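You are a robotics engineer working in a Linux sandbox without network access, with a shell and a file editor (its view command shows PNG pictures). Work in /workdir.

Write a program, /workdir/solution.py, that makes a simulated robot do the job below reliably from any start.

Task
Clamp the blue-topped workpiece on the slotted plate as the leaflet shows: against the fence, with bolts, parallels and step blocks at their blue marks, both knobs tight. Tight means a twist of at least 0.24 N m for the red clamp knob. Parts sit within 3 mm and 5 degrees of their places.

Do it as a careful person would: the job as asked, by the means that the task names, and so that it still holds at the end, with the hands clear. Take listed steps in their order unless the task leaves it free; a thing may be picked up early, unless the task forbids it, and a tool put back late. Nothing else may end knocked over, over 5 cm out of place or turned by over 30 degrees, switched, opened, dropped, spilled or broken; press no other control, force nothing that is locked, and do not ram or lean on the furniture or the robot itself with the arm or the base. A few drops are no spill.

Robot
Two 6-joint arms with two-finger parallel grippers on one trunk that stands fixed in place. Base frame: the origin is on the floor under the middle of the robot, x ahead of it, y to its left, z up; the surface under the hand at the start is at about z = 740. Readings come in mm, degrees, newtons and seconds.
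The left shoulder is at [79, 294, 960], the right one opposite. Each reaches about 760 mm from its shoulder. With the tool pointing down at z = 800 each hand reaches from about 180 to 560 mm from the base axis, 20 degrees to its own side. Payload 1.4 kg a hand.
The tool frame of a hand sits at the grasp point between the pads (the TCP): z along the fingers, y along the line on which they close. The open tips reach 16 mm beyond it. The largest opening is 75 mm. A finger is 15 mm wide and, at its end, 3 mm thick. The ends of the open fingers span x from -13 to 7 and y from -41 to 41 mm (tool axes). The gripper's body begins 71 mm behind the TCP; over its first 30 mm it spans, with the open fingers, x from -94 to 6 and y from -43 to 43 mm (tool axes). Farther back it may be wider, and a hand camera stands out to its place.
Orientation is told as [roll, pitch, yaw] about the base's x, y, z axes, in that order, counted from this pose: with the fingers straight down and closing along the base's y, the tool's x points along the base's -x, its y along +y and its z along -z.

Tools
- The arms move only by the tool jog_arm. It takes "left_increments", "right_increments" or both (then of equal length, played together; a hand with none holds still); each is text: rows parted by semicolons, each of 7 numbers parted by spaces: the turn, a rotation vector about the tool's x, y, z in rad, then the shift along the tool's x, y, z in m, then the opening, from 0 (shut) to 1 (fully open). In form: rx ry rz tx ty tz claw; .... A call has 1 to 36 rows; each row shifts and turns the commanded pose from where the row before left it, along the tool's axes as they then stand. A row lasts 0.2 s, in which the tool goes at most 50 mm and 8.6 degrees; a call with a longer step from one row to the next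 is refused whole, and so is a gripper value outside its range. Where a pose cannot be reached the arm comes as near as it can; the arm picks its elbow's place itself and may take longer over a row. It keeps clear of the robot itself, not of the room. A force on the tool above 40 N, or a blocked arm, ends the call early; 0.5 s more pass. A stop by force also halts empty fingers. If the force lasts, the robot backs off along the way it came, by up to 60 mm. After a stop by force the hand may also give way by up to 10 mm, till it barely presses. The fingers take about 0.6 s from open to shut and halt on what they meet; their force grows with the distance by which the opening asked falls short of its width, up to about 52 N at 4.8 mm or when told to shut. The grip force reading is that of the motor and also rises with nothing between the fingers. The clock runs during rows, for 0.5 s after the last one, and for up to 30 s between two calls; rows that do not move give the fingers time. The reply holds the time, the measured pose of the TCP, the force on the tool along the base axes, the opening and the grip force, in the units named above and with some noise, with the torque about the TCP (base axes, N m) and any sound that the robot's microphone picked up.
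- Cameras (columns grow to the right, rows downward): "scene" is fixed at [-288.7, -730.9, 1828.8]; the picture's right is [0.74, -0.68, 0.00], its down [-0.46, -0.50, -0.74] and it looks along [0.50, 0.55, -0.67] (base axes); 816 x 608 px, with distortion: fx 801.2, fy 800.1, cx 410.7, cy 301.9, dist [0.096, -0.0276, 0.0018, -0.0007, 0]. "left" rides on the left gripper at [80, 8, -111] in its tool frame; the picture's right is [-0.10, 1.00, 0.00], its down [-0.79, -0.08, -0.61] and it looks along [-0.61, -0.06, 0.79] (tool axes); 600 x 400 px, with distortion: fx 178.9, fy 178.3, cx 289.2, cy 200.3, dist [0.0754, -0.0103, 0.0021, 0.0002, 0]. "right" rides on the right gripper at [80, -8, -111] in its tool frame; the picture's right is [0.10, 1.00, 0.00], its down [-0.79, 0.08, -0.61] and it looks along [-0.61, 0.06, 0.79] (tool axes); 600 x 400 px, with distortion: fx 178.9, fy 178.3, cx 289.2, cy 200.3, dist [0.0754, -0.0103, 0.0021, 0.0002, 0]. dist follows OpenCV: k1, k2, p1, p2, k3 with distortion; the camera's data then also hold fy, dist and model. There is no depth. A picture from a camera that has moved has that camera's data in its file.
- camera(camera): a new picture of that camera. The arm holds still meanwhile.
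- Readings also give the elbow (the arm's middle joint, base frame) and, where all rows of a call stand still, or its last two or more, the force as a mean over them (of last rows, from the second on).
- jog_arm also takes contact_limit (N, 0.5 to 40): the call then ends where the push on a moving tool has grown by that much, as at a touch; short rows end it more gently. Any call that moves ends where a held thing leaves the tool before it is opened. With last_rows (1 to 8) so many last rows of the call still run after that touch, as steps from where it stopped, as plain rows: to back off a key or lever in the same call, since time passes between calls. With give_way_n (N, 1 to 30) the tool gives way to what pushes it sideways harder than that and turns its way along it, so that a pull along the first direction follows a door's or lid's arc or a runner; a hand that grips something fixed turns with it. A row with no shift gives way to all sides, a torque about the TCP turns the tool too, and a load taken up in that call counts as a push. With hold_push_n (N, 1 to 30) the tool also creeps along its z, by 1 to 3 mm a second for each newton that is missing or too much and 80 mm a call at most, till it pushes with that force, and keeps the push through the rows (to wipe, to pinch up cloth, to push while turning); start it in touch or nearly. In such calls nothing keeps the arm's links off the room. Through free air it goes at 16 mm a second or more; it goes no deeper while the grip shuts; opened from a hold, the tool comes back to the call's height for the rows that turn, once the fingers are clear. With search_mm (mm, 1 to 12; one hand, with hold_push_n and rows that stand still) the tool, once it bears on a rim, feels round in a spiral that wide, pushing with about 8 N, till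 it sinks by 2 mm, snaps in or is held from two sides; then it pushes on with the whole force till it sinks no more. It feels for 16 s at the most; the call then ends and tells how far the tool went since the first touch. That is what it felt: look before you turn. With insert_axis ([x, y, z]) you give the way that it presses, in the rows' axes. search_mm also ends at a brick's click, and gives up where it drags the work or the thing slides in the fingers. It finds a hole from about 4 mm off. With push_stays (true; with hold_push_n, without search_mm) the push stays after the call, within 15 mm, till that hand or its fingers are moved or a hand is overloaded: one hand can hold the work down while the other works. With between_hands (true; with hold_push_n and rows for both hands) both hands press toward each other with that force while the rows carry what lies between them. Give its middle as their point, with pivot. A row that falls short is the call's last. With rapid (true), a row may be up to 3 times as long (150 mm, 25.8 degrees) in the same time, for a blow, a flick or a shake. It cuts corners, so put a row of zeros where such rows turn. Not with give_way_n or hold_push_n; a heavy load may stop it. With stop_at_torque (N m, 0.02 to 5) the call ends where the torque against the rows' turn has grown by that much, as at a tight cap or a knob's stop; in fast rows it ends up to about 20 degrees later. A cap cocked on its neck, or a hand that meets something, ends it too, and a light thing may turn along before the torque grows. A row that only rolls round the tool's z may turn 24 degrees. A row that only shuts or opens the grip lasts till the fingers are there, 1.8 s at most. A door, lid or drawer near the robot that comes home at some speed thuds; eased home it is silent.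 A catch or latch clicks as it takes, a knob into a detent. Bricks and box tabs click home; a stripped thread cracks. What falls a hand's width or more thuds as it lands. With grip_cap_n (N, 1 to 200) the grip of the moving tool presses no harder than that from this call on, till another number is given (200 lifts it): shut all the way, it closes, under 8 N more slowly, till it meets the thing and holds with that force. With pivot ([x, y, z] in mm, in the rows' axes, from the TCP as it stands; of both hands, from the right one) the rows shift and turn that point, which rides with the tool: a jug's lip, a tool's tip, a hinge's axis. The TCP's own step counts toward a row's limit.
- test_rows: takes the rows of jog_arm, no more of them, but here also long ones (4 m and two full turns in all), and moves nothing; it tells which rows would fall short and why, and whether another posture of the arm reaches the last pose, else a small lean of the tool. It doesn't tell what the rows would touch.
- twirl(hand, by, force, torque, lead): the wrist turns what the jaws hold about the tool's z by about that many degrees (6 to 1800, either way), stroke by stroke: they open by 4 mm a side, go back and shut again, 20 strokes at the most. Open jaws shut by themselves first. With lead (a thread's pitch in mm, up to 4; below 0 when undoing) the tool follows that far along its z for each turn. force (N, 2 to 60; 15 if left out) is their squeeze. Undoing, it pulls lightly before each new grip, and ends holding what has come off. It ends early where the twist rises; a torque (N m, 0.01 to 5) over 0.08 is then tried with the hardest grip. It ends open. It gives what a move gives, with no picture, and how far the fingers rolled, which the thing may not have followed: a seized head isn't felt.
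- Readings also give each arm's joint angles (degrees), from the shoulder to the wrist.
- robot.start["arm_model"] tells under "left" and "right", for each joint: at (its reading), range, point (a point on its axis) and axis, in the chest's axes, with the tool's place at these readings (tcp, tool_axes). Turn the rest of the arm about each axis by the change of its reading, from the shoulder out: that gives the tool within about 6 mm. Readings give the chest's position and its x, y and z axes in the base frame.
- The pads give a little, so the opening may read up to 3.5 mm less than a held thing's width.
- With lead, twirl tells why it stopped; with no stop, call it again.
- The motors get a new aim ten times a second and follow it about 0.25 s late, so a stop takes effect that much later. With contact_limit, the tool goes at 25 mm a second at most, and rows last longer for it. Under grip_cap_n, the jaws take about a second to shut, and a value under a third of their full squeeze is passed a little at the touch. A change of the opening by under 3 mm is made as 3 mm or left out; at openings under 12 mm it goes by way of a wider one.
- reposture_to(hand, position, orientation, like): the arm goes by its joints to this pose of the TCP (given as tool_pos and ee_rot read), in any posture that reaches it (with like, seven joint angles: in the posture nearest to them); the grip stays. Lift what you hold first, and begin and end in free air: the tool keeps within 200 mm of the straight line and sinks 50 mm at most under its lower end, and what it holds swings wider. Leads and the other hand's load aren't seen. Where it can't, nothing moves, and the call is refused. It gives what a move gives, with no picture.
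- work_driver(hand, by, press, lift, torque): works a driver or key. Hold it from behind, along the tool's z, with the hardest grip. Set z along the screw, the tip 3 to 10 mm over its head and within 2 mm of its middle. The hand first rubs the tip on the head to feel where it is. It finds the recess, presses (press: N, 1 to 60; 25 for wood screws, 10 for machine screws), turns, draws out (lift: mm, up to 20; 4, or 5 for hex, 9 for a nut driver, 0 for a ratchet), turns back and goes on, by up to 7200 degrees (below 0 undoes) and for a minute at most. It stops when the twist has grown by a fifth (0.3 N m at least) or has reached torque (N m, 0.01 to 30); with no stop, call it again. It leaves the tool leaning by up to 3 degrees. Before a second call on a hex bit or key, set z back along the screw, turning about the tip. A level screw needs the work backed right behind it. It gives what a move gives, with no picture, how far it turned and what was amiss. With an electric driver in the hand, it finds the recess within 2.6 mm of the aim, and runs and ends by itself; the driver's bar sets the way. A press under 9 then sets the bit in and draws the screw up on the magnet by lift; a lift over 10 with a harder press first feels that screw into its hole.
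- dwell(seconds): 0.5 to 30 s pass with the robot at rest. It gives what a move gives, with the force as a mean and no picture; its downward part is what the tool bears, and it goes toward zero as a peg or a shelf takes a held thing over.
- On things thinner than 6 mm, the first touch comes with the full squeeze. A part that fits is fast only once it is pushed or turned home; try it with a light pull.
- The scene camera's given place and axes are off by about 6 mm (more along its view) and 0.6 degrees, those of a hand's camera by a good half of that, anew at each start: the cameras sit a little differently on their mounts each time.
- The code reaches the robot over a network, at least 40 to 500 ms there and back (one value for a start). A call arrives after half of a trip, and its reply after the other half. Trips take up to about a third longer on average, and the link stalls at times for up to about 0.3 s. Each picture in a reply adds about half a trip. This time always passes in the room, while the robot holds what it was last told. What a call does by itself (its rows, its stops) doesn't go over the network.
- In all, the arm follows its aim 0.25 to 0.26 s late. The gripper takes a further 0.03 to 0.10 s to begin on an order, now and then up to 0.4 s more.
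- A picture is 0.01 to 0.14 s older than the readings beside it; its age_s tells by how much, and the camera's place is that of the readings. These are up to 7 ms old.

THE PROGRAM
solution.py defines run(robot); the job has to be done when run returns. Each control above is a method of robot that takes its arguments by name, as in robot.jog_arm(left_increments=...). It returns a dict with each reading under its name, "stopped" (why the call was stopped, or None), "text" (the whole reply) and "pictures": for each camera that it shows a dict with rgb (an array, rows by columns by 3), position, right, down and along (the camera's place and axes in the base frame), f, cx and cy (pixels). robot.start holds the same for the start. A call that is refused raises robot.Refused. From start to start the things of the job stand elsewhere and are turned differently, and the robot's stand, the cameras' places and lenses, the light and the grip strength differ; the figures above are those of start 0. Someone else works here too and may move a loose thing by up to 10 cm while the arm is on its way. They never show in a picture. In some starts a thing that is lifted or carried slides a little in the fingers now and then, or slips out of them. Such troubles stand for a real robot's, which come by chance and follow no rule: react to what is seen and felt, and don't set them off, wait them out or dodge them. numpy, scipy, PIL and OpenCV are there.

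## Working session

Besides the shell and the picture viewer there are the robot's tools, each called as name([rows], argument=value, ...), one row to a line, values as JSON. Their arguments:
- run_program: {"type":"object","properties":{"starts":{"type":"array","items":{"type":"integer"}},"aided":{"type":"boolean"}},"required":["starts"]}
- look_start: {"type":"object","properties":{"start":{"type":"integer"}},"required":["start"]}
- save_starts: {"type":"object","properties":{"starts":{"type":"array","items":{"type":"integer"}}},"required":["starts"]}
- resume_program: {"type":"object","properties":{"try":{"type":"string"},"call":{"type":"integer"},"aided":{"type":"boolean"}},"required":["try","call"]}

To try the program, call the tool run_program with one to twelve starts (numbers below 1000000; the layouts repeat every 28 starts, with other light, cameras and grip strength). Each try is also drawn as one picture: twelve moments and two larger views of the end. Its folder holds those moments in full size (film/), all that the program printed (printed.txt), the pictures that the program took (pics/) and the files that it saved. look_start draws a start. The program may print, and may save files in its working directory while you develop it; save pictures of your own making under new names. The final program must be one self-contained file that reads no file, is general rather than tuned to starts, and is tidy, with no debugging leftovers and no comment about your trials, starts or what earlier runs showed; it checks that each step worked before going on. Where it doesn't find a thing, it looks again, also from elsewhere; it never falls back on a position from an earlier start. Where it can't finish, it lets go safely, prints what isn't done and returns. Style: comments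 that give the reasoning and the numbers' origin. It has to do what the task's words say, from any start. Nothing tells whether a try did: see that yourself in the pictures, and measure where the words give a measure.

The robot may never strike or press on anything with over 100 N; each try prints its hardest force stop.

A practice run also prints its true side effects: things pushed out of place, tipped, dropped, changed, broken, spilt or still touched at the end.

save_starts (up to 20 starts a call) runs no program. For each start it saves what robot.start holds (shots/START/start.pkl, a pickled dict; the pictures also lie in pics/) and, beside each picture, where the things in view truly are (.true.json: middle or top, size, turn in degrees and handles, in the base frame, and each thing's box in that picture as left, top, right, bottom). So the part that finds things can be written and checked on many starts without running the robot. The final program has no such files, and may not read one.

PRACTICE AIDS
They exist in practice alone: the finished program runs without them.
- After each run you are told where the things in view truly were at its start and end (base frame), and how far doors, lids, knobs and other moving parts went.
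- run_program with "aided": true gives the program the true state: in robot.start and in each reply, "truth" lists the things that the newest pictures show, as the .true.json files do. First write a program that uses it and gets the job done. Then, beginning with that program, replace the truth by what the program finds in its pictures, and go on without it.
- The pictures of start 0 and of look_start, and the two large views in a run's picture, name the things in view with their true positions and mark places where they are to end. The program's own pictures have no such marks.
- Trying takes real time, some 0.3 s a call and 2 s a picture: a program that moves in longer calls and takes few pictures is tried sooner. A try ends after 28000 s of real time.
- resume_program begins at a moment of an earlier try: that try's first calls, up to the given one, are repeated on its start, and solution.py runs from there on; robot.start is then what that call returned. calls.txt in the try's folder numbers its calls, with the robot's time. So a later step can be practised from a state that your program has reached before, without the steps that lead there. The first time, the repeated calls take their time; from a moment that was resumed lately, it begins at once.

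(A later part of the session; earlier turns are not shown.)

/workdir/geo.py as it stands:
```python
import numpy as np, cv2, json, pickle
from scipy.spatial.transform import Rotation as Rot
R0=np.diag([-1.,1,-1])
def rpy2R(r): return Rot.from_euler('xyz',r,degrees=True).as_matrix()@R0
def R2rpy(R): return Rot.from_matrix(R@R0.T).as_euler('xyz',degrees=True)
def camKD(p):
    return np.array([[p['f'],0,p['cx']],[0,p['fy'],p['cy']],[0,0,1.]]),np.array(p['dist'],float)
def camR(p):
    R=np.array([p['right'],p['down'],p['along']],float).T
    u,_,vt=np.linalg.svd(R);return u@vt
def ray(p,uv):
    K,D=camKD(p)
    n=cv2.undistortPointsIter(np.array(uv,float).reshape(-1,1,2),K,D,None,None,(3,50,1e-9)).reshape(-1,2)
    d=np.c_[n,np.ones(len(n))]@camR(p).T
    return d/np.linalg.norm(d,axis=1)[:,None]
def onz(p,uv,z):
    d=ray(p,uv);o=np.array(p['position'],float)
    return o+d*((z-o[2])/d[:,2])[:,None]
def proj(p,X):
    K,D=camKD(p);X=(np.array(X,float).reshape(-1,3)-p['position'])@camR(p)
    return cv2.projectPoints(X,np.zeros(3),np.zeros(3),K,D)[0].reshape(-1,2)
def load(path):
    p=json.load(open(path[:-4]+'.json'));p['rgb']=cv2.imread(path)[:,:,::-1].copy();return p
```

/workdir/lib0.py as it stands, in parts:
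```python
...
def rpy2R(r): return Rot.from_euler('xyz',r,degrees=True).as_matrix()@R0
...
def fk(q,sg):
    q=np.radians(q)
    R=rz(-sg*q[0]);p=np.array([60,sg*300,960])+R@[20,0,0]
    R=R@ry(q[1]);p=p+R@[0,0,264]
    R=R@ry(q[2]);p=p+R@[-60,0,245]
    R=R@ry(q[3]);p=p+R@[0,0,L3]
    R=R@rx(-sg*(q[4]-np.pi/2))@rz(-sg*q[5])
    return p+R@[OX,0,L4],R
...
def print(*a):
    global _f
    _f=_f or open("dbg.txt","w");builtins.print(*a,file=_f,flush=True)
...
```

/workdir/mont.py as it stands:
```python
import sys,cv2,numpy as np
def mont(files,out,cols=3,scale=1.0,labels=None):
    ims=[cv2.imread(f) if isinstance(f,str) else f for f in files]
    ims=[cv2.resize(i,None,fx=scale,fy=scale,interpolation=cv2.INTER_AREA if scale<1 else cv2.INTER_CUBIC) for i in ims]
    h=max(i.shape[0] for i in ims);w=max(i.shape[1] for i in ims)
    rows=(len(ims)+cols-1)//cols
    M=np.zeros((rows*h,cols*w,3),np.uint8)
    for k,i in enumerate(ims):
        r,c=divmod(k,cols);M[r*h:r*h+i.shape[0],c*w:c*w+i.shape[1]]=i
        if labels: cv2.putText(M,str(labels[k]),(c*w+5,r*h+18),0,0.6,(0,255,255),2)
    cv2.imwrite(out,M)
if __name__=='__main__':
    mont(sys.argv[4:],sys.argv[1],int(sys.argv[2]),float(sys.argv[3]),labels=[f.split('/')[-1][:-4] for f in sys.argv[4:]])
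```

View /workdir/tmp/m.png

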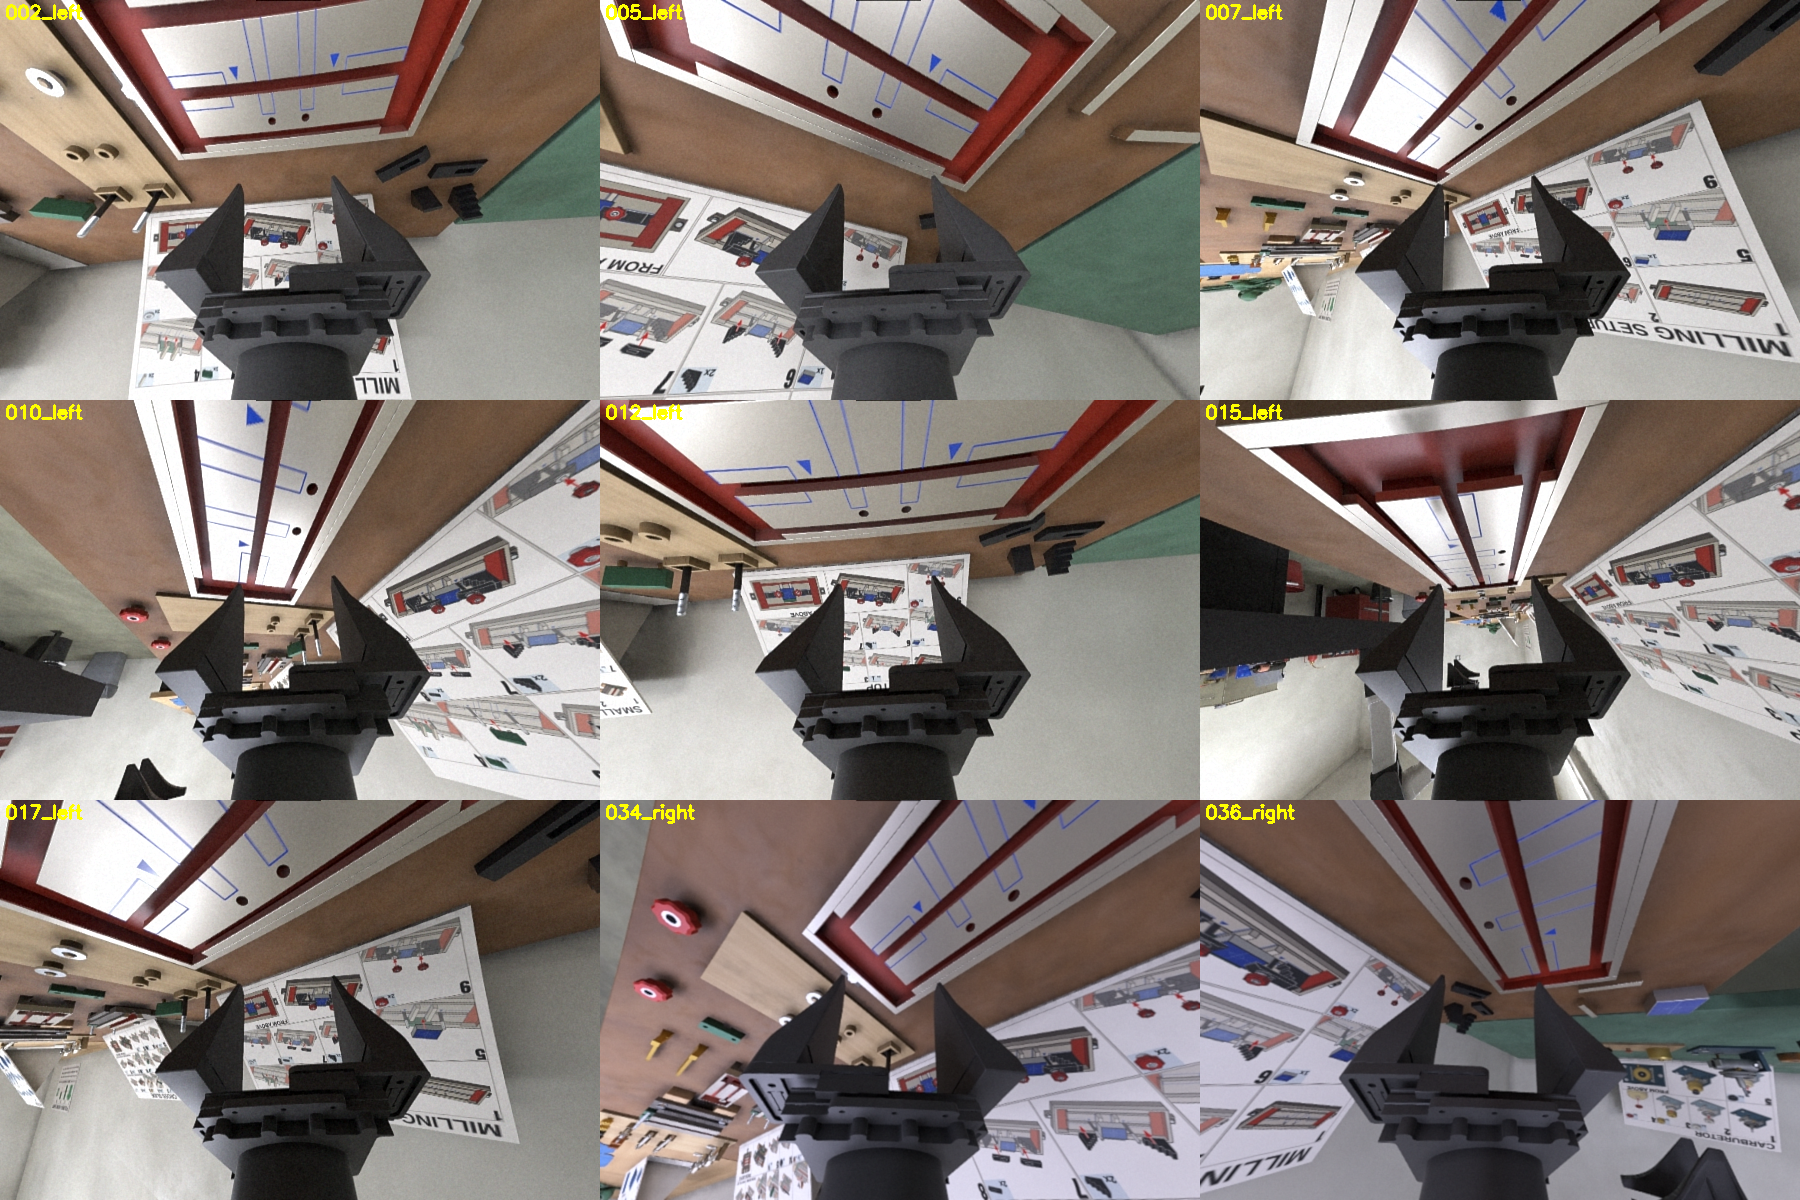

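View /workdir/tmp/m2.png

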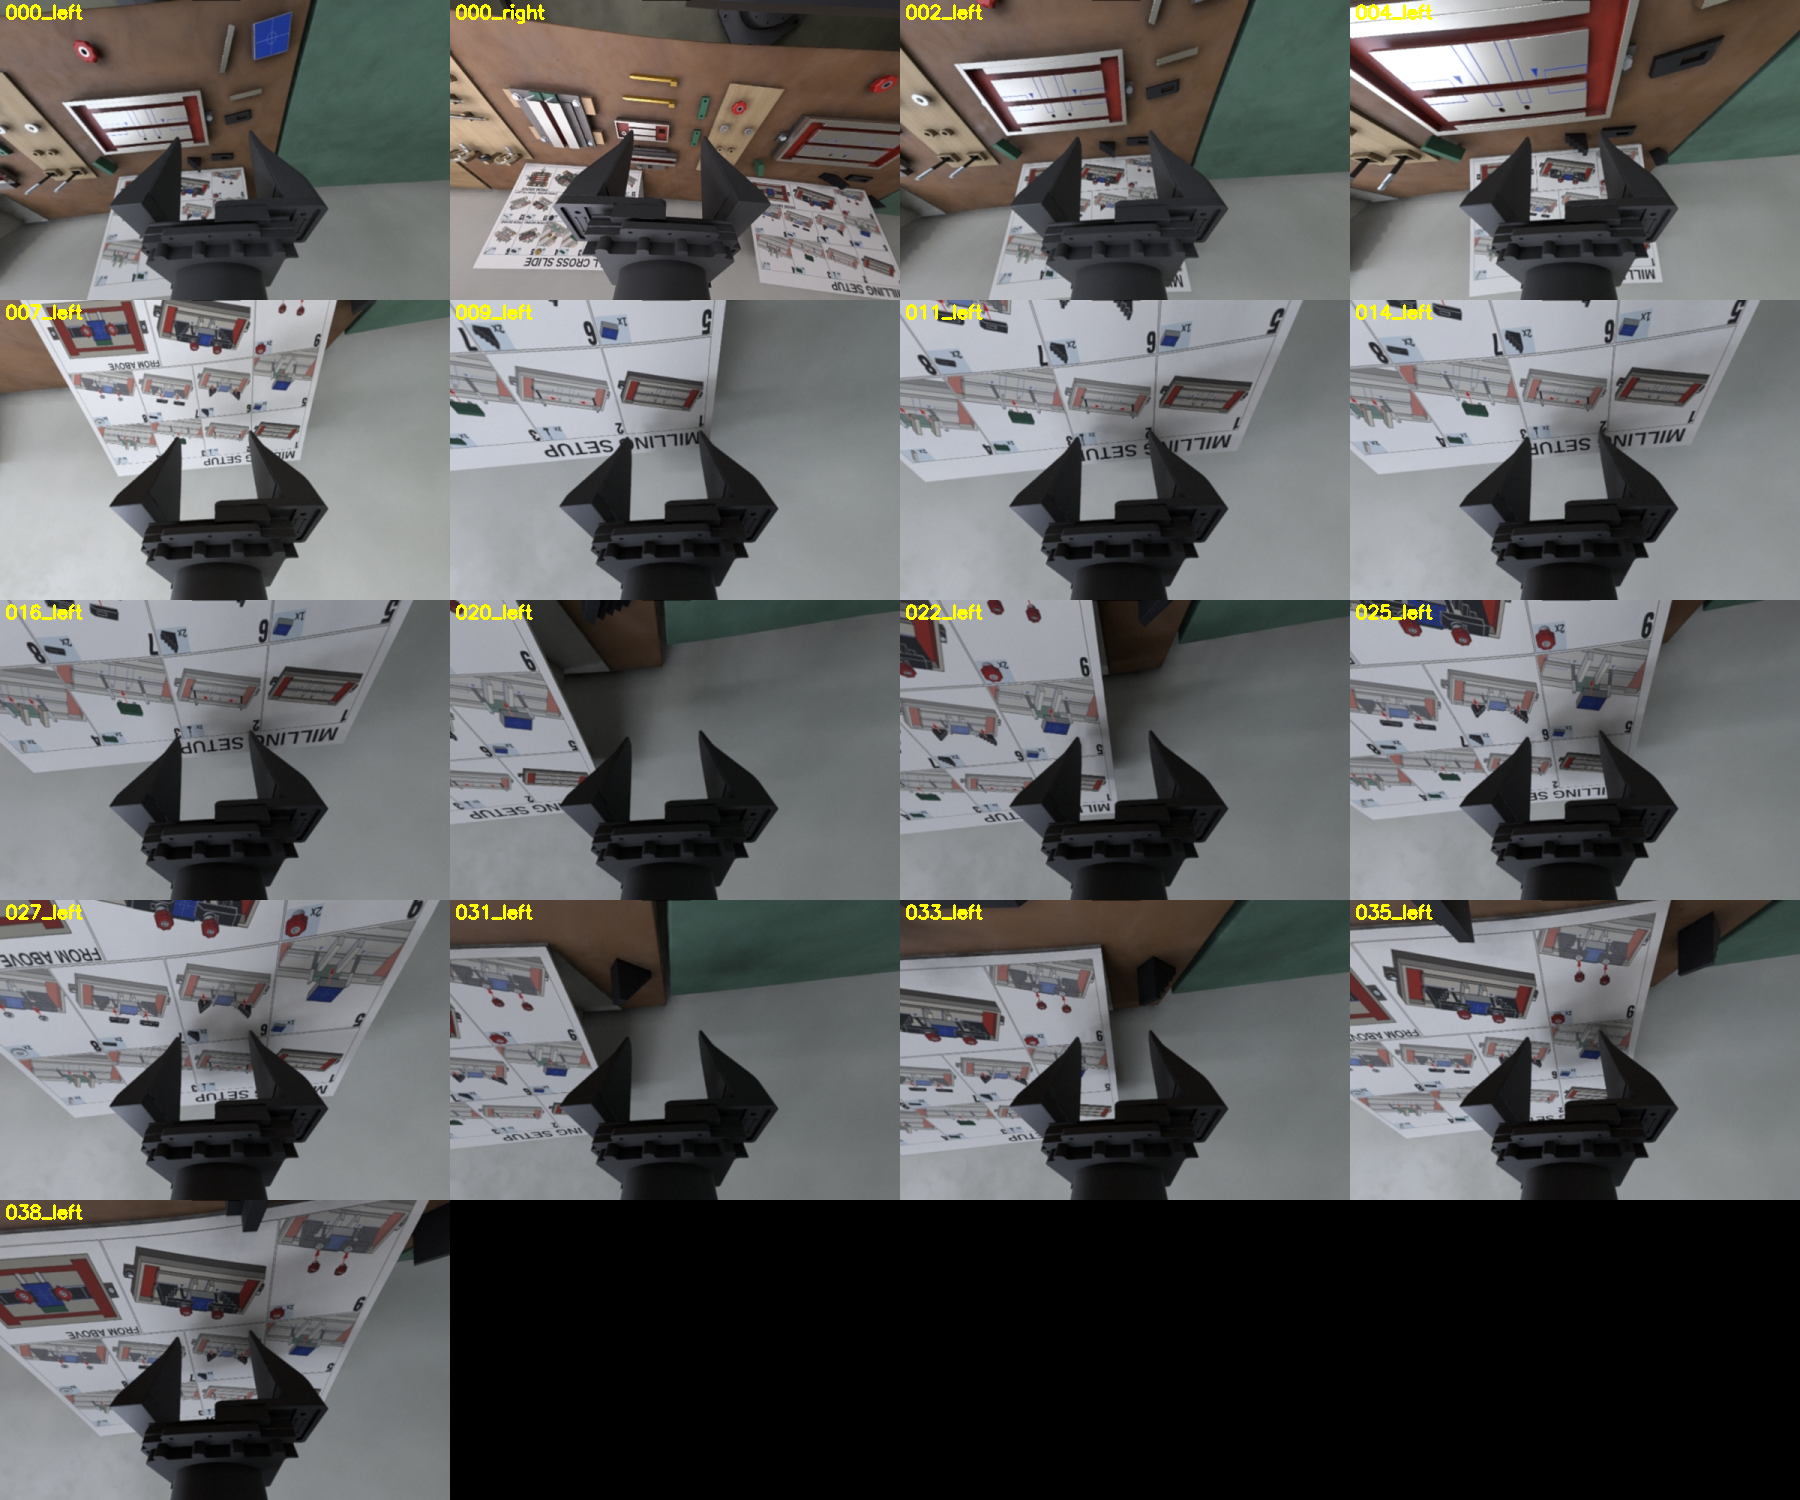

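```bash
cd /workdir && cat cal2.py && cat fing1.py && python - <<'E'
import pickle,numpy as np,json
from lib0 import fk,ik,rpy2R
from scipy.spatial.transform import Rotation as Rot
E=[]
for s in range(28):
    d=pickle.load(open(f'shots/{s}/start.pkl','rb'))
    for side,sg in(('left',1),('right',-1)):
        q=np.array(d[side+'_joint angles'])[[0,1,3,4,5,6]];p,R=fk(q,sg)
        E.append(np.r_[p-d[side+'_tool_pos'],np.degrees(Rot.from_matrix(R@rpy2R(d[side+'_ee_rot']).T).as_rotvec())])
E=np.array(E);print(E.mean(0),E.std(0),abs(E).max(0))
print(list(d.keys()));print({k:v for k,v in d['pictures']['left'].items() if k!='rgb'})
print(d['text'][:1500])
E
```

```text
from vis0 import *
import lib0,pickle,sys
from lib0 import fk,ik,rpy2R,rx,ry,rz
from scipy.optimize import least_squares
np.set_printoptions(precision=2,suppress=True,linewidth=200)
def feats(o,sg):
    r=o['r'];s=o['side'];T=hom(rpy2R(r[s+'_ee_rot']),r[s+'_tool_pos']);o['tool']=T
    o['q']=np.array(r[s+'_joint angles'])[[0,1,3,4,5,6]]
    o['X']=inv(T)@o['read']
    qc=np.array([x for x in o['qc'] if x is not None]);st=np.zeros(6)
    for j in range(6):
        y=qc[0,j]
        for x in qc[:,j]: y=np.clip(y,x-.6,x+.6)
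        st[j]=(qc[-1,j]-y)/.6
    o['dir']=st;o['dq']=qc[-1]-o['q']
def grav(q):
    a=np.radians(q[1]);b=a+np.radians(q[2]);c=b+np.radians(q[3])
    g4=np.sin(c)*.15*1.2;g3=g4+np.sin(b-.24)*.25*2.2;g2=g3+np.sin(a)*.264*3.6
    return np.array([0,g2,g3,g4,np.cos(c)*np.sin(np.radians(q[4]-90))*.08,0])*9.8
for run in sys.argv[1:]:
  O=[o for o in pickle.load(open(f'tmp/cal_{run}.pkl','rb')) if 'n' in o and o['n']>480]
  for side,sg in (('left',1),('right',-1)):
    A=[o for o in O if o['side']==side]
    for o in A: feats(o,sg)
    X=A[0]['X']
    E=np.array([untwist(inv(hom(*fk(o['q'],sg)[::-1]))@o['tool']) for o in A]);print(run,side,len(A),'fk err',E.mean(0),E.std(0))
    for name,use in (('off',''),('off+grav','g'),('off+grav+dir','gd'),('+scale','gds'),('+dq','gdq'),('sin','gdc')):
        def res(x):
            out=[]
            W=hom(t=x[:3])@rz4(x[3])
            for o in A:
                q=o['q'];d=x[4:10].copy()
                if 'g' in use:d+=x[16:22]*grav(q)
                if 'd' in use:d+=x[22:28]*o['dir']
                if 's' in use:d+=x[28:34]*(q-[30,40,70,60,90,0])/57
                if 'q' in use:d+=x[28:34]*o['dq']
                if 'c' in use:d+=x[28:34]*np.sin(np.radians(q))+x[34:40]*np.cos(np.radians(q))
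                T=hom(*fk(q+d,sg)[::-1])@inv(hom(*fk(q,sg)[::-1]))@o['tool']@X@twist(x[10:16])
                e=untwist(inv(T)@W@o['T']);out.append(e*[1,1,1,3,3,3])
            return np.r_[np.ravel(out),x[4:]*.05]
        x=np.zeros(40);x[:3]=np.median([o['W'][:3,3] for o in A],0)
        s=least_squares(res,x,loss='soft_l1');e=s.fun[:6*len(A)].reshape(-1,6)/[1,1,1,3,3,3];x=s.x
        print(name,'mad',np.median(abs(e),0)*1.48,'W',x[:4],'\n   off',x[4:10],'cam',x[10:16],'g',x[16:22],'\n   dir',x[22:28],'x',x[28:40])
from vis0 import *
import pickle
from mont import mont
from scipy.ndimage import gaussian_filter1d
np.set_printoptions(precision=1,suppress=True,linewidth=220)
XL=twist([80.3,7.9,-110.85,-28.46,-31.33,91.74]);XR=twist([80.3,-7.9,-110.85,-30.54,-27.70,81.10])
res={}
if __name__=='__main__':
 can=np.full((700,1400,3),255,'u1');cols=[(255,0,0),(0,150,0),(0,0,255),(0,0,0)];ci=0
 for run in ('007_start2','007_start13'):
  O=[o for o in pickle.load(open(f'tmp/cal_{run}.pkl','rb')) if 'finger' in o]
  for side,sg,X in (('left',1,XL),('right',-1,XR)):
    A=[o for o in O if o['side']==side][:3];ang=np.arange(28,60,.25);t=np.arange(-1.1,1.1,.002);pts={}
    for o in A:
        v=View(load(o['f']));v.T=X;w=o['r'][side+'_grip_width']
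        a=np.radians(ang)[:,None];d=np.stack([-np.sin(a)+0*t,0*a+t*sg,np.cos(a)+0*t],-1)
        g=v.at(v.proj(X[:3,3]+100*d))[...,1]
        for i in range(len(ang)):
            bg=np.percentile(g[i,300:800],90);m=g[i]<bg*.72;e=np.flatnonzero(m[1:]!=m[:-1]);gr=abs(gaussian_filter1d(g[i],1.5,order=1))
            if len(e)==4 and e[0]>6 and e[-1]<1090:
                for k,j in enumerate(e):
                    jj=np.arange(j-5,j+7);W=gr[jj]**3;pts.setdefault((i,k),[]).append((w/2*(-1 if k<2 else 1),(t[jj]*W).sum()/W.sum()))
    C={k:[] for k in range(4)}
    for (i,k),p in pts.items():
        if len(p)==3:
            p=np.array(p);r,y=np.polyfit(p[:,1],p[:,0],1);a=np.radians(ang[i])
            C[k].append([X[0,3]-r*np.sin(a),X[1,3]*sg-y,X[2,3]+r*np.cos(a)])
    for k in C:
        c=np.array(C[k]);res[run,side,k]=c
        for x,y,z in c: cv2.circle(can,(int(500+x*6),int(500+z*6)),1,cols[ci],-1);cv2.circle(can,(int(1000+(y+(-8 if k<2 else 8))*6),int(500+z*6)),1,cols[ci],-1)
    ci+=1
 for x in range(-80,21,10): cv2.line(can,(500+x*6,0),(500+x*6,700),(200,200,200) if x else (0,0,0))
 for z in range(-80,31,10): cv2.line(can,(0,500+z*6),(1400,500+z*6),(200,200,200) if z else (0,0,0))
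 for y in range(-50,51,10): cv2.line(can,(1000+y*6,0),(1000+y*6,700),(200,200,200) if y else (0,0,0))
 cv2.imwrite('tmp/m1.png',can);pickle.dump(res,open('tmp/fing.pkl','wb'))
[ 0.   -0.01 -0.02 -0.01 -0.    0.01] [0.25 0.19 0.2  0.05 0.05 0.04] [0.64 0.47 0.49 0.12 0.14 0.1 ]
['stopped', 'text', 'time_s', 'left_tool_pos', 'left_ee_rot', 'left_force', 'left_wrist_torque', 'left_grip_width', 'left_gripper_force', 'left_joint angles', 'left_elbow', 'right_tool_pos', 'right_ee_rot', 'right_force', 'right_wrist_torque', 'right_grip_width', 'right_gripper_force', 'right_joint angles', 'right_elbow', 'chest position', 'chest axes', 'pictures', 'arm_model']
{'position': array([ 189.4,   47. , 1076.1]), 'right': array([ 0.1 ,  0.99, -0.  ]), 'down': array([ 0.78, -0.08,  0.62]), 'along': array([ 0.62, -0.06, -0.78]), 'f': 178.9, 'cx': 289.2, 'cy': 200.3, 'fy': 178.3, 'dist': array([ 0.08, -0.01,  0.  ,  0.  ,  0.  ]), 'model': 'radial', 'age_s': 0.037}
time_s: 0.0
left_tool_pos: [271.6, 38.4, 966.1]
left_ee_rot: [-0.2, -0.6, -0.2]
left_force: [-0.4, -0.9, 0.6]
left_wrist_torque: [0.01, -0.03, 0.03]
left_grip_width: 74.9
left_gripper_force: 0.0
left_joint angles: [45.8, 20.3, 0.0, 83.7, 75.5, 90.3, 45.6]
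left_elbow: [137.9, 220.1, 1207.9]
right_tool_pos: [322.4, -226.6, 965.2]
right_ee_rot: [0.4, -0.2, 0.1]
right_force: [-0.3, -0.9, -0.6]
right_wrist_torque: [-0.01, -0.02, -0.02]
right_grip_width: 74.9
right_gripper_force: 0.1
right_joint angles: [13.3, 9.2, 0.0, 98.0, 72.6, 89.7, 13.2]
right_elbow: [120.8, -286.0, 1220.9]
chest position: [-0.2, 0.1, 960.2]
chest axes: [[1.0, 0.0, 0.0], [0.0, 1.0, 0.0], [0.0, 0.0, 1.0]]
```

```bash
mkdir -p /workdir/src /workdir/exp && cd /workdir && cat > src/10_geometry.py <<'E'
import cv2
import numpy as np
from scipy.spatial import ConvexHull
from scipy.spatial.transform import Rotation

# ---------------------------------------------------------------- rigid motions
# A pose is a 4 x 4 matrix; lengths are in mm and angles in degrees throughout.

X, Y, Z = 0, 1, 2


def shift(x=0.0, y=0.0, z=0.0):
    pose = np.eye(4)
    pose[:3, 3] = x, y, z
    return pose


def turn(axis, degrees):
    """Rotation about a coordinate axis; an array of angles gives an array of poses."""
    a = np.radians(degrees)
    pose = np.zeros(np.shape(a) + (4, 4)) + np.eye(4)
    i, j = (axis + 1) % 3, (axis + 2) % 3
    pose[..., i, i] = pose[..., j, j] = np.cos(a)
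    pose[..., j, i], pose[..., i, j] = np.sin(a), -np.sin(a)
    return pose


def twist(step):
    """The pose of a shift (first three numbers) and a rotation vector (last three)."""
    pose = shift(*step[:3])
    pose[:3, :3] = cv2.Rodrigues(np.radians(np.array(step[3:], float)))[0]
    return pose


def untwist(pose):
    angles = Rotation.from_matrix(pose[..., :3, :3]).as_rotvec(degrees=True)
    return np.concatenate([pose[..., :3, 3], angles], -1)


inv = np.linalg.inv
norm = np.linalg.norm


def apply(pose, points):
    return points @ np.swapaxes(pose[..., :3, :3], -1, -2) + pose[..., None, :3, 3]


def unit(vectors):
    return vectors / (norm(vectors, axis=-1, keepdims=True) + 1e-12)


def grid(*axes):
    """All combinations of the given values, one to a row."""
    return np.stack(np.meshgrid(*axes, indexing="ij"), -1).reshape(-1, len(axes)).astype(float)


# ---------------------------------------------------------------- arm kinematics
# Link lengths and joint ranges are those of robot.start["arm_model"]. `side` is +1 for the
# left arm and -1 for its mirror image, the right one. The third of the seven joints in the
# readings is a dummy and is left out.

SHOULDER = np.array([60.0, 300.0, 960.0])
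UPPER_ARM, FOREARM, ELBOW_OFFSET, SHOULDER_OFFSET = 264.0, 245.0, 60.0, 20.0
WRIST, HAND, TCP_OFFSET = 73.9, 166.4, 44.0
JOINT_MIN = np.array([-148.0, -88.0, 15.0, -88.0, 2.0, -118.0])
JOINT_MAX = np.array([173.0, 118.0, 175.0, 88.0, 178.0, 118.0])
FINGERS_DOWN = turn(Y, 180)


def forward(q, side):
    """The tool's pose in the base frame for the joint angles q[..., 6]."""
    return (shift(*SHOULDER * [1, side, 1]) @ turn(Z, -side * q[..., 0]) @ shift(SHOULDER_OFFSET)
            @ turn(Y, q[..., 1]) @ shift(z=UPPER_ARM)
            @ turn(Y, q[..., 2]) @ shift(-ELBOW_OFFSET, 0, FOREARM)
            @ turn(Y, q[..., 3]) @ shift(z=WRIST)
            @ turn(X, -side * (q[..., 4] - 90)) @ turn(Z, -side * q[..., 5])
            @ shift(TCP_OFFSET, 0, HAND))


def backward(pose, side):
    """Joint angles (elbow up) for tool poses; NaN where the arm is too short."""
    wrist = (pose @ [-TCP_OFFSET, 0, -HAND, 1])[..., :3] - SHOULDER * [1, side, 1]
    azimuth = np.degrees(np.arctan2(wrist[..., 1], wrist[..., 0]))
    m = turn(Z, -azimuth) @ pose
    pitch = np.arctan2(m[..., 0, 2], m[..., 2, 2]) % (2 * np.pi)
    out = np.hypot(wrist[..., 0], wrist[..., 1]) - SHOULDER_OFFSET - WRIST * np.sin(pitch)
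    up = wrist[..., 2] - WRIST * np.cos(pitch)
    lower = np.hypot(FOREARM, ELBOW_OFFSET)
    cos = (out ** 2 + up ** 2 - UPPER_ARM ** 2 - lower ** 2) / (2 * UPPER_ARM * lower)
    bend = np.arccos(np.where(abs(cos) <= 1, cos, np.nan))
    lift = np.arctan2(out, up) - np.arctan2(lower * np.sin(bend), UPPER_ARM + lower * cos)
    elbow = bend + np.arctan2(ELBOW_OFFSET, FOREARM)
    rest = np.degrees([lift, elbow, pitch - lift - elbow,
                       np.pi / 2 + side * np.arcsin(m[..., 1, 2].clip(-1, 1)),
                       -side * np.arctan2(m[..., 1, 0], m[..., 1, 1])])
    return np.stack([-side * azimuth, *rest], -1)


def joint_room(q):
    """Degrees to the nearest joint limit; negative where the pose is out of reach."""
    return np.nan_to_num(np.minimum(q - JOINT_MIN, JOINT_MAX - q).min(-1), nan=-99.0)


def jacobian(function, x, step=1e-3):
    """Derivative of a pose by the numbers x, as twists in the pose's own axes."""
    home = inv(function(x))
    return untwist(np.array([home @ function(x + e) for e in np.eye(len(x)) * step])).T / step
E
cat > exp/servo1.py <<'E'
import pickle
LOG=[]
class A:
    def __init__(s,robot,name):
        s.r=robot;s.name=name;s.side=1 if name=='left' else -1;s.read(robot.start);s.cmd=s.q.copy();s.g=1
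    def read(s,r):
        s.last=r;q=np.array(r[s.name+'_joint angles'])[[0,1,3,4,5,6]]
        T=np.eye(4);T[:3,:3]=Rotation.from_euler('xyz',r[s.name+'_ee_rot'],degrees=True).as_matrix();T=T@FINGERS_DOWN;T[:3,3]=r[s.name+'_tool_pos']
        W=np.array([10,10,10,18,18,18.]);J=jacobian(lambda x:forward(x,s.side),q)*W[:,None]
        s.q=q+np.linalg.solve(J.T@J+np.eye(6)*30**2,J.T@(untwist(inv(forward(q,s.side))@T)*W));s.qraw=q
    def send(s,Q,tag='',**kw):
        T=forward(np.array([s.cmd,*Q]),s.side);d=untwist(inv(T[:-1])@T[1:])
        rows=np.c_[np.radians(d[:,3:]),d[:,:3]/1000,np.full(len(d),s.g)]
        s.read(s.r.jog_arm(**{s.name+'_increments':'; '.join(' '.join('%.8f'%x for x in r) for r in rows)},**kw));s.cmd=np.array(Q[-1])
        LOG.append((s.name,tag,s.cmd.copy(),s.q.copy(),s.qraw,s.last[s.name+'_force'],s.last['time_s'],s.last['stopped']))
    def to(s,q,tag='',step=3):
        n=int(np.ceil(abs(q-s.cmd).max()/step))+1;s.send([s.cmd+(q-s.cmd)*k/n for k in range(1,n+1)],tag)
def run(robot):
    rng=np.random.default_rng(0)
    for name,y in (('left',40),('right',-40)):
        a=A(robot,name)
        T=shift(420,y*4,900)@FINGERS_DOWN@turn(Y,-15);q0=backward(T,a.side)
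        a.to(q0,'go')
        r=robot.reposture_to(hand=name,position=list(T[:3,3]),orientation=list(Rotation.from_matrix((T@inv(FINGERS_DOWN))[:3,:3]).as_euler('xyz',degrees=True)))
        a.read(r);LOG.append((name,'rep',a.cmd.copy(),a.q.copy(),a.qraw,r[name+'_force'],r['time_s'],r['text']))
        a.to(q0-2,'back');a.to(q0,'fw')
        for k in range(20): a.send([a.cmd+.05],'up')
        for k in range(3): a.send([a.cmd]*5,'still')
        for k in range(30): a.send([a.cmd-.1],'down')
        for k in range(14):
            q=q0+rng.uniform(-.5,.5,6);a.to(q-3,'pre');a.to(q,'appr',step=.6)
        for k in range(14):
            q=q0+rng.uniform(-.5,.5,6);a.send([q+np.array([.6,1,1,1,1,1])*m for m in (1.3,-1.1,.95,-.8,.7,-.6,.5,-.4,.3,-.2,0)],'dither')
    pickle.dump(LOG,open('log.pkl','wb'))
E
cat src/10_geometry.py exp/servo1.py > solution.py && python - <<'E'
exec(open('/workdir/src/10_geometry.py').read())
import lib0
q=np.array([20,30,70,50,80,30.])
for sg in(1,-1):
    T=forward(q,sg);print(abs(T[:3,3]-lib0.fk(q,sg)[0]).max(),backward(T,sg),backward(np.array([T,T]),sg).shape)
T=shift(420,160,900)@FINGERS_DOWN@turn(Y,-15);print(backward(T,1),T)
E
```

```text
1.4210854715202004e-14 [20. 30. 70. 50. 80. 30.] (2, 6)
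1.4210854715202004e-14 [20. 30. 70. 50. 80. 30.] (2, 6)
[21.28 22.89 94.49 48.6  95.39 20.62] [[ -0.97   0.     0.26 420.  ]
 [  0.     1.     0.   160.  ]
 [ -0.26   0.    -0.97 900.  ]
 [  0.     0.     0.     1.  ]]
```

run_program(starts=[2,13], aided=true)

```text
start 2: the program ran to its end; ended at 311 s after 198 calls; force stops 0; side effects: none; picture: runs/010_start2/film.png
truly, at the start (base frame, mm): stop fence middle [494.0, -191.0, 769.0], turned -97.0 degrees; blue-topped workpiece middle [299.0, 210.0, 750.0], turned -100.0 degrees; slot bolt middle [567.0, -158.0, 787.0], turned -74.0 degrees; short parallel middle [378.0, 260.0, 748.0], turned -23.0 degrees; tall step block middle [597.0, 235.0, 762.0], turned -172.0 degrees; strap clamp middle [489.0, 231.0, 745.0], turned 179.0 degrees; thick washer middle [422.0, -198.0, 759.0], turned -74.0 degrees; slot bolt middle [585.0, -223.0, 787.0], turned -74.0 degrees; short parallel middle [483.0, 313.0, 748.0], turned 91.0 degrees; tall step block middle [649.0, 330.0, 762.0], turned -121.0 degrees; strap clamp middle [570.0, 319.0, 745.0], turned -136.0 degrees; thick washer middle [440.0, -264.0, 759.0], turned -74.0 degrees; red clamp knob middle [339.0, -68.0, 750.0], turned 119.0 degrees; red clamp knob middle [386.0, -243.0, 758.0], turned 121.0 degrees; short gib strip middle [323.0, -486.0, 751.0], turned 0.0 degrees; long gib strip middle [373.0, -498.0, 751.0], turned 0.0 degrees
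truly, at the end (base frame, mm): stop fence middle [494.0, -191.0, 769.0], turned -97.0 degrees; blue-topped workpiece middle [299.0, 210.0, 750.0], turned -100.0 degrees; slot bolt middle [567.0, -158.0, 787.0], turned -74.0 degrees; short parallel middle [378.0, 260.0, 748.0], turned -23.0 degrees; tall step block middle [597.0, 235.0, 762.0], turned -172.0 degrees; strap clamp middle [489.0, 231.0, 745.0], turned 179.0 degrees; thick washer middle [422.0, -198.0, 759.0], turned -74.0 degrees; slot bolt middle [585.0, -223.0, 787.0], turned -74.0 degrees; short parallel middle [483.0, 313.0, 748.0], turned 91.0 degrees; tall step block middle [649.0, 330.0, 762.0], turned -121.0 degrees; strap clamp middle [570.0, 319.0, 745.0], turned -136.0 degrees; thick washer middle [440.0, -264.0, 759.0], turned -74.0 degrees; red clamp knob middle [339.0, -68.0, 750.0], turned 119.0 degrees; red clamp knob middle [386.0, -243.0, 758.0], turned 121.0 degrees; clamping kit board middle [470.0, -220.0, 752.0], turned -74.0 degrees; bearing cap middle [380.0, -355.0, 746.0], turned 0.0 degrees

start 13: the program ran to its end; ended at 309 s after 198 calls; force stops 0; side effects: none; picture: runs/010_start13/film.png
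truly, at the start (base frame, mm): stop fence middle [462.0, -245.0, 767.0], turned -6.0 degrees; blue-topped workpiece middle [265.0, 211.0, 750.0], turned -73.0 degrees; slot bolt middle [532.0, -243.0, 787.0], turned -85.0 degrees; short parallel middle [382.0, 161.0, 748.0], turned -40.0 degrees; tall step block middle [531.0, -21.0, 762.0], turned -160.0 degrees; strap clamp middle [449.0, 145.0, 745.0], turned 93.0 degrees; thick washer middle [383.0, -257.0, 759.0], turned -85.0 degrees; slot bolt middle [538.0, -311.0, 787.0], turned -85.0 degrees; short parallel middle [354.0, 230.0, 748.0], turned -64.0 degrees; tall step block middle [545.0, 240.0, 762.0], turned -87.0 degrees; strap clamp middle [604.0, 216.0, 745.0], turned -73.0 degrees; thick washer middle [389.0, -324.0, 759.0], turned -85.0 degrees; red clamp knob middle [230.0, -239.0, 750.0], turned -121.0 degrees; red clamp knob middle [269.0, -401.0, 750.0], turned 75.0 degrees; clamping kit board middle [426.0, -287.0, 752.0], turned -85.0 degrees; knurled bowl nut middle [285.0, 615.0, 755.0], turned 0.0 degrees
truly, at the end (base frame, mm): stop fence middle [462.0, -245.0, 767.0], turned -6.0 degrees; blue-topped workpiece middle [265.0, 211.0, 750.0], turned -73.0 degrees; slot bolt middle [532.0, -243.0, 787.0], turned -85.0 degrees; short parallel middle [382.0, 161.0, 748.0], turned -40.0 degrees; tall step block middle [531.0, -21.0, 762.0], turned -160.0 degrees; strap clamp middle [449.0, 145.0, 745.0], turned 93.0 degrees; thick washer middle [383.0, -257.0, 759.0], turned -85.0 degrees; slot bolt middle [538.0, -311.0, 787.0], turned -85.0 degrees; short parallel middle [354.0, 230.0, 748.0], turned -64.0 degrees; tall step block middle [545.0, 240.0, 762.0], turned -87.0 degrees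; strap clamp middle [604.0, 216.0, 745.0], turned -73.0 degrees; thick washer middle [389.0, -324.0, 759.0], turned -85.0 degrees; red clamp knob middle [230.0, -239.0, 750.0], turned -121.0 degrees; red clamp knob middle [269.0, -401.0, 750.0], turned 75.0 degrees; clamping kit board middle [426.0, -287.0, 752.0], turned -85.0 degrees; milling setup leaflet middle [697.0, -60.0, 873.0], turned -90.0 degrees
```

```bash
cd /workdir && python - <<'E'
import pickle,numpy as np
np.set_printoptions(precision=2,suppress=True,linewidth=200)
L=pickle.load(open('runs/010_start2/log.pkl','rb'))
A=[l for l in L if l[0]=='left']
for l in A[:4]: print(l[1],l[3]-l[2],l[5],l[6],str(l[7])[:200] )
q0=A[3][3]
for l in A[4:57:2]: print(l[1],(l[2]-A[3][2])[0].round(2),l[3]-q0,l[3]-l[2])
for s in (2,13):
  L=pickle.load(open(f'runs/010_start{s}/log.pkl','rb'))
  for n in('left','right'):
    for t in('appr','dither','pre'):
        E=np.array([l[3]-l[2] for l in L if l[0]==n and l[1]==t])[1:];print(s,n,t,E.mean(0),E.std(0))
E
```

```text
go [-0.18 -0.59 -0.58  0.1  -0.38 -0.41] [-0.1, 1.1, 2.1] 4.9 None
rep [-0.17 -0.58 -0.21 -0.02 -0.38 -0.42] [2.0, 0.0, 2.7] 5.9 time_s: 5.9
left_tool_pos: [421.7, 159.7, 904.7]
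left_ee_rot: [-0.5, -15.6, -0.2]
left_force: [2.0, 0.0, 2.7]
left_wrist_torque: [-0.03, 0.03, -0.06]
left_grip_width: 75.1
left_gripper_force: 0.0
left
back [0.31 0.53 1.   0.29 0.5  0.47] [2.2, -2.4, -2.4] 7.2 None
fw [-0.2  -0.91 -0.21 -0.42 -0.27 -0.13] [-2.0, 1.6, 1.2] 8.4 None
up 0.05 [ 0.    0.24  0.04  0.22 -0.01 -0.08] [-0.25 -0.71 -0.22 -0.26 -0.33 -0.26]
up 0.15 [ 0.09  0.26  0.34  0.21 -0.   -0.01] [-0.26 -0.8  -0.03 -0.36 -0.42 -0.29]
up 0.25 [0.36 0.32 0.72 0.22 0.37 0.13] [-0.09 -0.84  0.25 -0.46 -0.16 -0.25]
up 0.35 [0.39 0.49 0.71 0.42 0.38 0.31] [-0.16 -0.77  0.15 -0.36 -0.25 -0.17]
up 0.45 [0.39 0.52 0.74 0.44 0.39 0.31] [-0.26 -0.84  0.07 -0.44 -0.33 -0.27]
up 0.55 [0.42 0.96 0.74 0.8  0.38 0.32] [-0.33 -0.5  -0.02 -0.17 -0.44 -0.36]
up 0.65 [0.57 0.94 0.8  0.79 0.66 0.31] [-0.29 -0.62 -0.06 -0.28 -0.26 -0.47]
up 0.75 [0.64 0.94 0.93 0.83 0.58 0.43] [-0.32 -0.72 -0.03 -0.35 -0.44 -0.45]
up 0.85 [0.88 1.29 1.01 1.23 0.97 0.61] [-0.18 -0.47 -0.05 -0.04 -0.15 -0.37]
up 0.95 [0.91 1.25 1.13 1.22 0.98 0.61] [-0.25 -0.61 -0.03 -0.15 -0.24 -0.47]
still 1.0 [0.89 1.32 1.33 1.22 0.99 0.61] [-0.32 -0.59  0.11 -0.2  -0.28 -0.52]
still 1.0 [0.89 1.32 1.39 1.2  0.97 0.81] [-0.31 -0.58  0.18 -0.23 -0.31 -0.32]
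down 0.8 [0.84 1.29 1.35 1.45 0.89 0.83] [-0.17 -0.42  0.33  0.23 -0.18 -0.1 ]
down 0.6 [0.68 1.29 1.1  1.42 0.9  0.81] [-0.12 -0.22  0.28  0.4   0.03  0.08]
down 0.4 [0.62 1.28 1.04 1.17 0.87 0.81] [ 0.02 -0.03  0.43  0.34  0.2   0.28]
down 0.2 [0.6  1.31 0.73 1.14 0.89 0.8 ] [0.2  0.2  0.31 0.51 0.41 0.47]
down 0.0 [0.45 1.26 0.5  0.95 0.49 0.53] [0.25 0.35 0.29 0.52 0.21 0.4 ]
down -0.2 [0.3  1.24 0.21 0.6  0.57 0.52] [0.3  0.53 0.2  0.38 0.49 0.59]
down -0.4 [0.12 1.24 0.15 0.23 0.48 0.1 ] [0.32 0.73 0.33 0.2  0.6  0.37]
down -0.6 [-0.15  1.2  -0.    0.21  0.09 -0.2 ] [0.25 0.89 0.39 0.38 0.41 0.28]
down -0.8 [-0.2   1.03 -0.38  0.03  0.09 -0.21] [0.39 0.92 0.21 0.4  0.62 0.46]
down -1.0 [-0.5   0.84 -0.58 -0.48 -0.01 -0.3 ] [0.29 0.93 0.21 0.1  0.72 0.57]
down -1.2 [-0.89  0.59 -0.65 -0.43 -0.53 -0.78] [0.1  0.88 0.33 0.34 0.4  0.29]
down -1.4 [-1.07  0.34 -0.87 -0.79 -0.73 -1.09] [0.13 0.83 0.32 0.18 0.4  0.18]
down -1.6 [-1.15  0.02 -0.89 -1.09 -0.84 -1.1 ] [0.24 0.71 0.49 0.08 0.49 0.37]
down -1.8 [-1.41 -0.18 -1.11 -1.3  -1.1  -1.5 ] [0.19 0.71 0.48 0.08 0.43 0.17]
down -2.0 [-1.56 -0.37 -1.19 -1.58 -1.13 -1.57] [ 0.24  0.72  0.6  -0.    0.6   0.3 ]
2 left appr [-0.37 -0.72 -0.24 -0.6  -0.36 -0.39] [0.12 0.06 0.14 0.21 0.16 0.15]
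2 left dither [-0.06  0.08  0.17 -0.12 -0.05 -0.06] [0.12 0.1  0.14 0.11 0.06 0.07]
2 left pre [0.12 0.84 0.7  0.46 0.24 0.25] [0.11 0.2  0.25 0.15 0.08 0.15]
2 right appr [-0.39 -0.67 -0.27 -0.47 -0.49 -0.46] [0.09 0.12 0.18 0.17 0.11 0.18]
2 right dither [-0.12  0.01  0.25 -0.05 -0.03 -0.09] [0.09 0.15 0.17 0.2  0.09 0.15]
2 right pre [0.19 0.83 0.66 0.37 0.46 0.28] [0.07 0.19 0.24 0.17 0.09 0.14]
13 left appr [-0.4  -0.64 -0.33 -0.52 -0.45 -0.51] [0.09 0.09 0.17 0.16 0.13 0.1 ]
13 left dither [-0.13  0.09  0.28 -0.11 -0.15 -0.03] [0.07 0.15 0.13 0.11 0.08 0.08]
13 left pre [0.18 0.92 0.6  0.41 0.31 0.33] [0.09 0.15 0.2  0.15 0.12 0.12]
13 right appr [-0.36 -0.67 -0.27 -0.58 -0.35 -0.42] [0.06 0.1  0.16 0.11 0.17 0.13]
13 right dither [-0.16  0.01  0.27  0.02 -0.11 -0.03] [0.05 0.12 0.13 0.1  0.07 0.09]
13 right pre [0.12 0.78 0.69 0.41 0.31 0.3 ] [0.09 0.17 0.19 0.12 0.12 0.16]
```

```bash
cd /workdir && ls -la --time-style=full-iso runs/010_start2 runs/010_start13 | head -30; ls -la --time-style=full-iso solution.py; python - <<'E'
from vis0 import *
import pickle
from mont import mont
# finger outline data
res=pickle.load(open('tmp/fing.pkl','rb'))
np.set_printoptions(precision=1,suppress=True,linewidth=220)
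for k in range(4):
    for key in res:
        if key[2]==k and key[0]=='007_start13':
            c=res[key];print(key,' '.join('(%.1f %.1f %.1f)'%tuple(x) for x in c[::9]))
O=[o for o in pickle.load(open(f'tmp/cal_007_start13.pkl','rb')) if 'finger' in o]
print([(o['f'],o['r'][o['side']+'_grip_width']) for o in O])
mont([cv2.imread(o['f'])[150:400,130:470] for o in O[:5]],'tmp/m.png',3,1.8)
E
```

```text
runs/010_start13:
total 1356
drwxr-xr-x  4 agent agent    4096 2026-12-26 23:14:04.035103851 +0000 .
drwxr-xr-x 17 agent agent    4096 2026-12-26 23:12:38.819099777 +0000 ..
-rw-r--r--  1 agent agent    3779 1970-01-01 00:00:00.000000000 +0000 calls.txt
drwxr-xr-x  2 agent agent    4096 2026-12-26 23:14:04.007103849 +0000 film
-rw-r--r--  1 agent agent 1297131 1970-01-01 00:00:00.000000000 +0000 film.png
-rw-r--r--  1 agent agent   58114 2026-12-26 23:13:57.074395509 +0000 log.pkl
drwxr-xr-x  2 agent agent    4096 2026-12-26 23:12:39.140480719 +0000 pics
-rw-r--r--  1 agent agent       0 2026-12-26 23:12:39.110564654 +0000 printed.txt
-rw-r--r--  1 agent agent    6388 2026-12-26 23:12:38.823240176 +0000 solution.py

runs/010_start2:
total 1376
drwxr-xr-x  4 agent agent    4096 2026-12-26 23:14:04.327103864 +0000 .
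drwxr-xr-x 17 agent agent    4096 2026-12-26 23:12:38.819099777 +0000 ..
-rw-r--r--  1 agent agent    3780 1970-01-01 00:00:00.000000000 +0000 calls.txt
drwxr-xr-x  2 agent agent    4096 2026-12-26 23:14:04.287103863 +0000 film
-rw-r--r--  1 agent agent 1315297 1970-01-01 00:00:00.000000000 +0000 film.png
-rw-r--r--  1 agent agent   58109 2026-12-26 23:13:57.473879464 +0000 log.pkl
drwxr-xr-x  2 agent agent    4096 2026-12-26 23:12:39.128999062 +0000 pics
-rw-r--r--  1 agent agent       0 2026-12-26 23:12:39.097745325 +0000 printed.txt
-rw-r--r--  1 agent agent    6388 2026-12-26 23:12:38.814622593 +0000 solution.py
-rw-r--r-- 1 agent agent 6388 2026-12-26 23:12:29.539099333 +0000 solution.py
('007_start13', 'left', 0) (1.4 -2.0 17.8) (4.2 -2.9 3.1) (3.9 -4.5 -5.7) (3.8 -6.2 -13.8) (3.9 -9.2 -21.5) (3.6 -12.2 -27.9) (4.1 -15.0 -36.0) (4.3 -17.3 -41.8) (3.8 -20.4 -48.3)
('007_start13', 'right', 0) (8.0 -1.4 9.4) (7.6 -3.1 0.1) (7.7 -4.7 -9.1) (7.7 -6.5 -17.0) (8.5 -13.1 -34.6) (7.8 -16.6 -40.8) (8.6 -18.3 -46.8) (8.1 -20.7 -51.4) (8.5 -22.4 -56.3)
('007_start13', 'left', 1) (4.5 0.3 12.9) (-2.4 1.7 12.9) (-8.7 1.7 11.7) (-12.6 1.7 7.0) (-15.8 2.0 1.7) (-20.6 1.6 -1.7) (-25.4 1.3 -7.0) (-28.9 1.2 -11.6) (-34.8 0.7 -16.8)
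('007_start13', 'right', 1) (6.6 0.9 11.7) (-3.0 -0.1 16.2) (-5.7 1.2 9.7) (-9.7 1.2 5.4) (13.4 5.7 -39.7) (18.8 6.3 -51.4) (20.4 7.0 -57.4) (21.2 7.0 -62.1) (21.7 6.9 -66.3)
('007_start13', 'left', 2) (4.9 2.2 12.2) (-3.1 2.0 14.0) (-9.4 2.3 12.6) (-12.1 1.9 6.4) (-15.9 1.9 1.7) (-20.6 2.2 -1.7) (-25.4 2.5 -7.0) (-28.2 2.7 -12.3) (-33.5 3.0 -17.8)
('007_start13', 'right', 2) (7.2 1.6 10.8) (-0.2 1.8 12.0) (-5.9 1.7 10.0) (-9.3 1.5 4.8) (-18.6 1.7 -5.7) (-23.1 1.8 -11.0) (-28.0 2.2 -14.2) (-31.6 2.6 -18.6) (-35.1 2.7 -23.1)
('007_start13', 'left', 3) (5.7 4.3 10.8) (5.2 6.3 1.6) (5.1 8.0 -7.3) (5.0 9.7 -15.4) (5.7 12.5 -23.5) (5.6 15.4 -30.0) (5.6 18.5 -37.5) (5.6 20.8 -43.0) (5.7 23.5 -49.9)
('007_start13', 'right', 3) (7.6 4.2 10.2) (6.9 5.9 1.1) (7.3 7.4 -8.5) (7.1 9.1 -16.3) (7.1 16.1 -33.0) (6.9 19.2 -39.9) (6.8 21.5 -45.2) (7.1 23.3 -50.5) (6.3 25.0 -54.6)
[('runs/007_start13/pics/149_left.png', 75.0), ('runs/007_start13/pics/152_left.png', 50.0), ('runs/007_start13/pics/154_left.png', 25.0), ('runs/007_start13/pics/156_left.png', 8.0), ('runs/007_start13/pics/158_left.png', 0.0), ('runs/007_start13/pics/295_right.png', 75.0), ('runs/007_start13/pics/297_right.png', 50.0), ('runs/007_start13/pics/299_right.png', 25.0), ('runs/007_start13/pics/302_right.png', 8.0), ('runs/007_start13/pics/304_right.png', 0.0)]
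```

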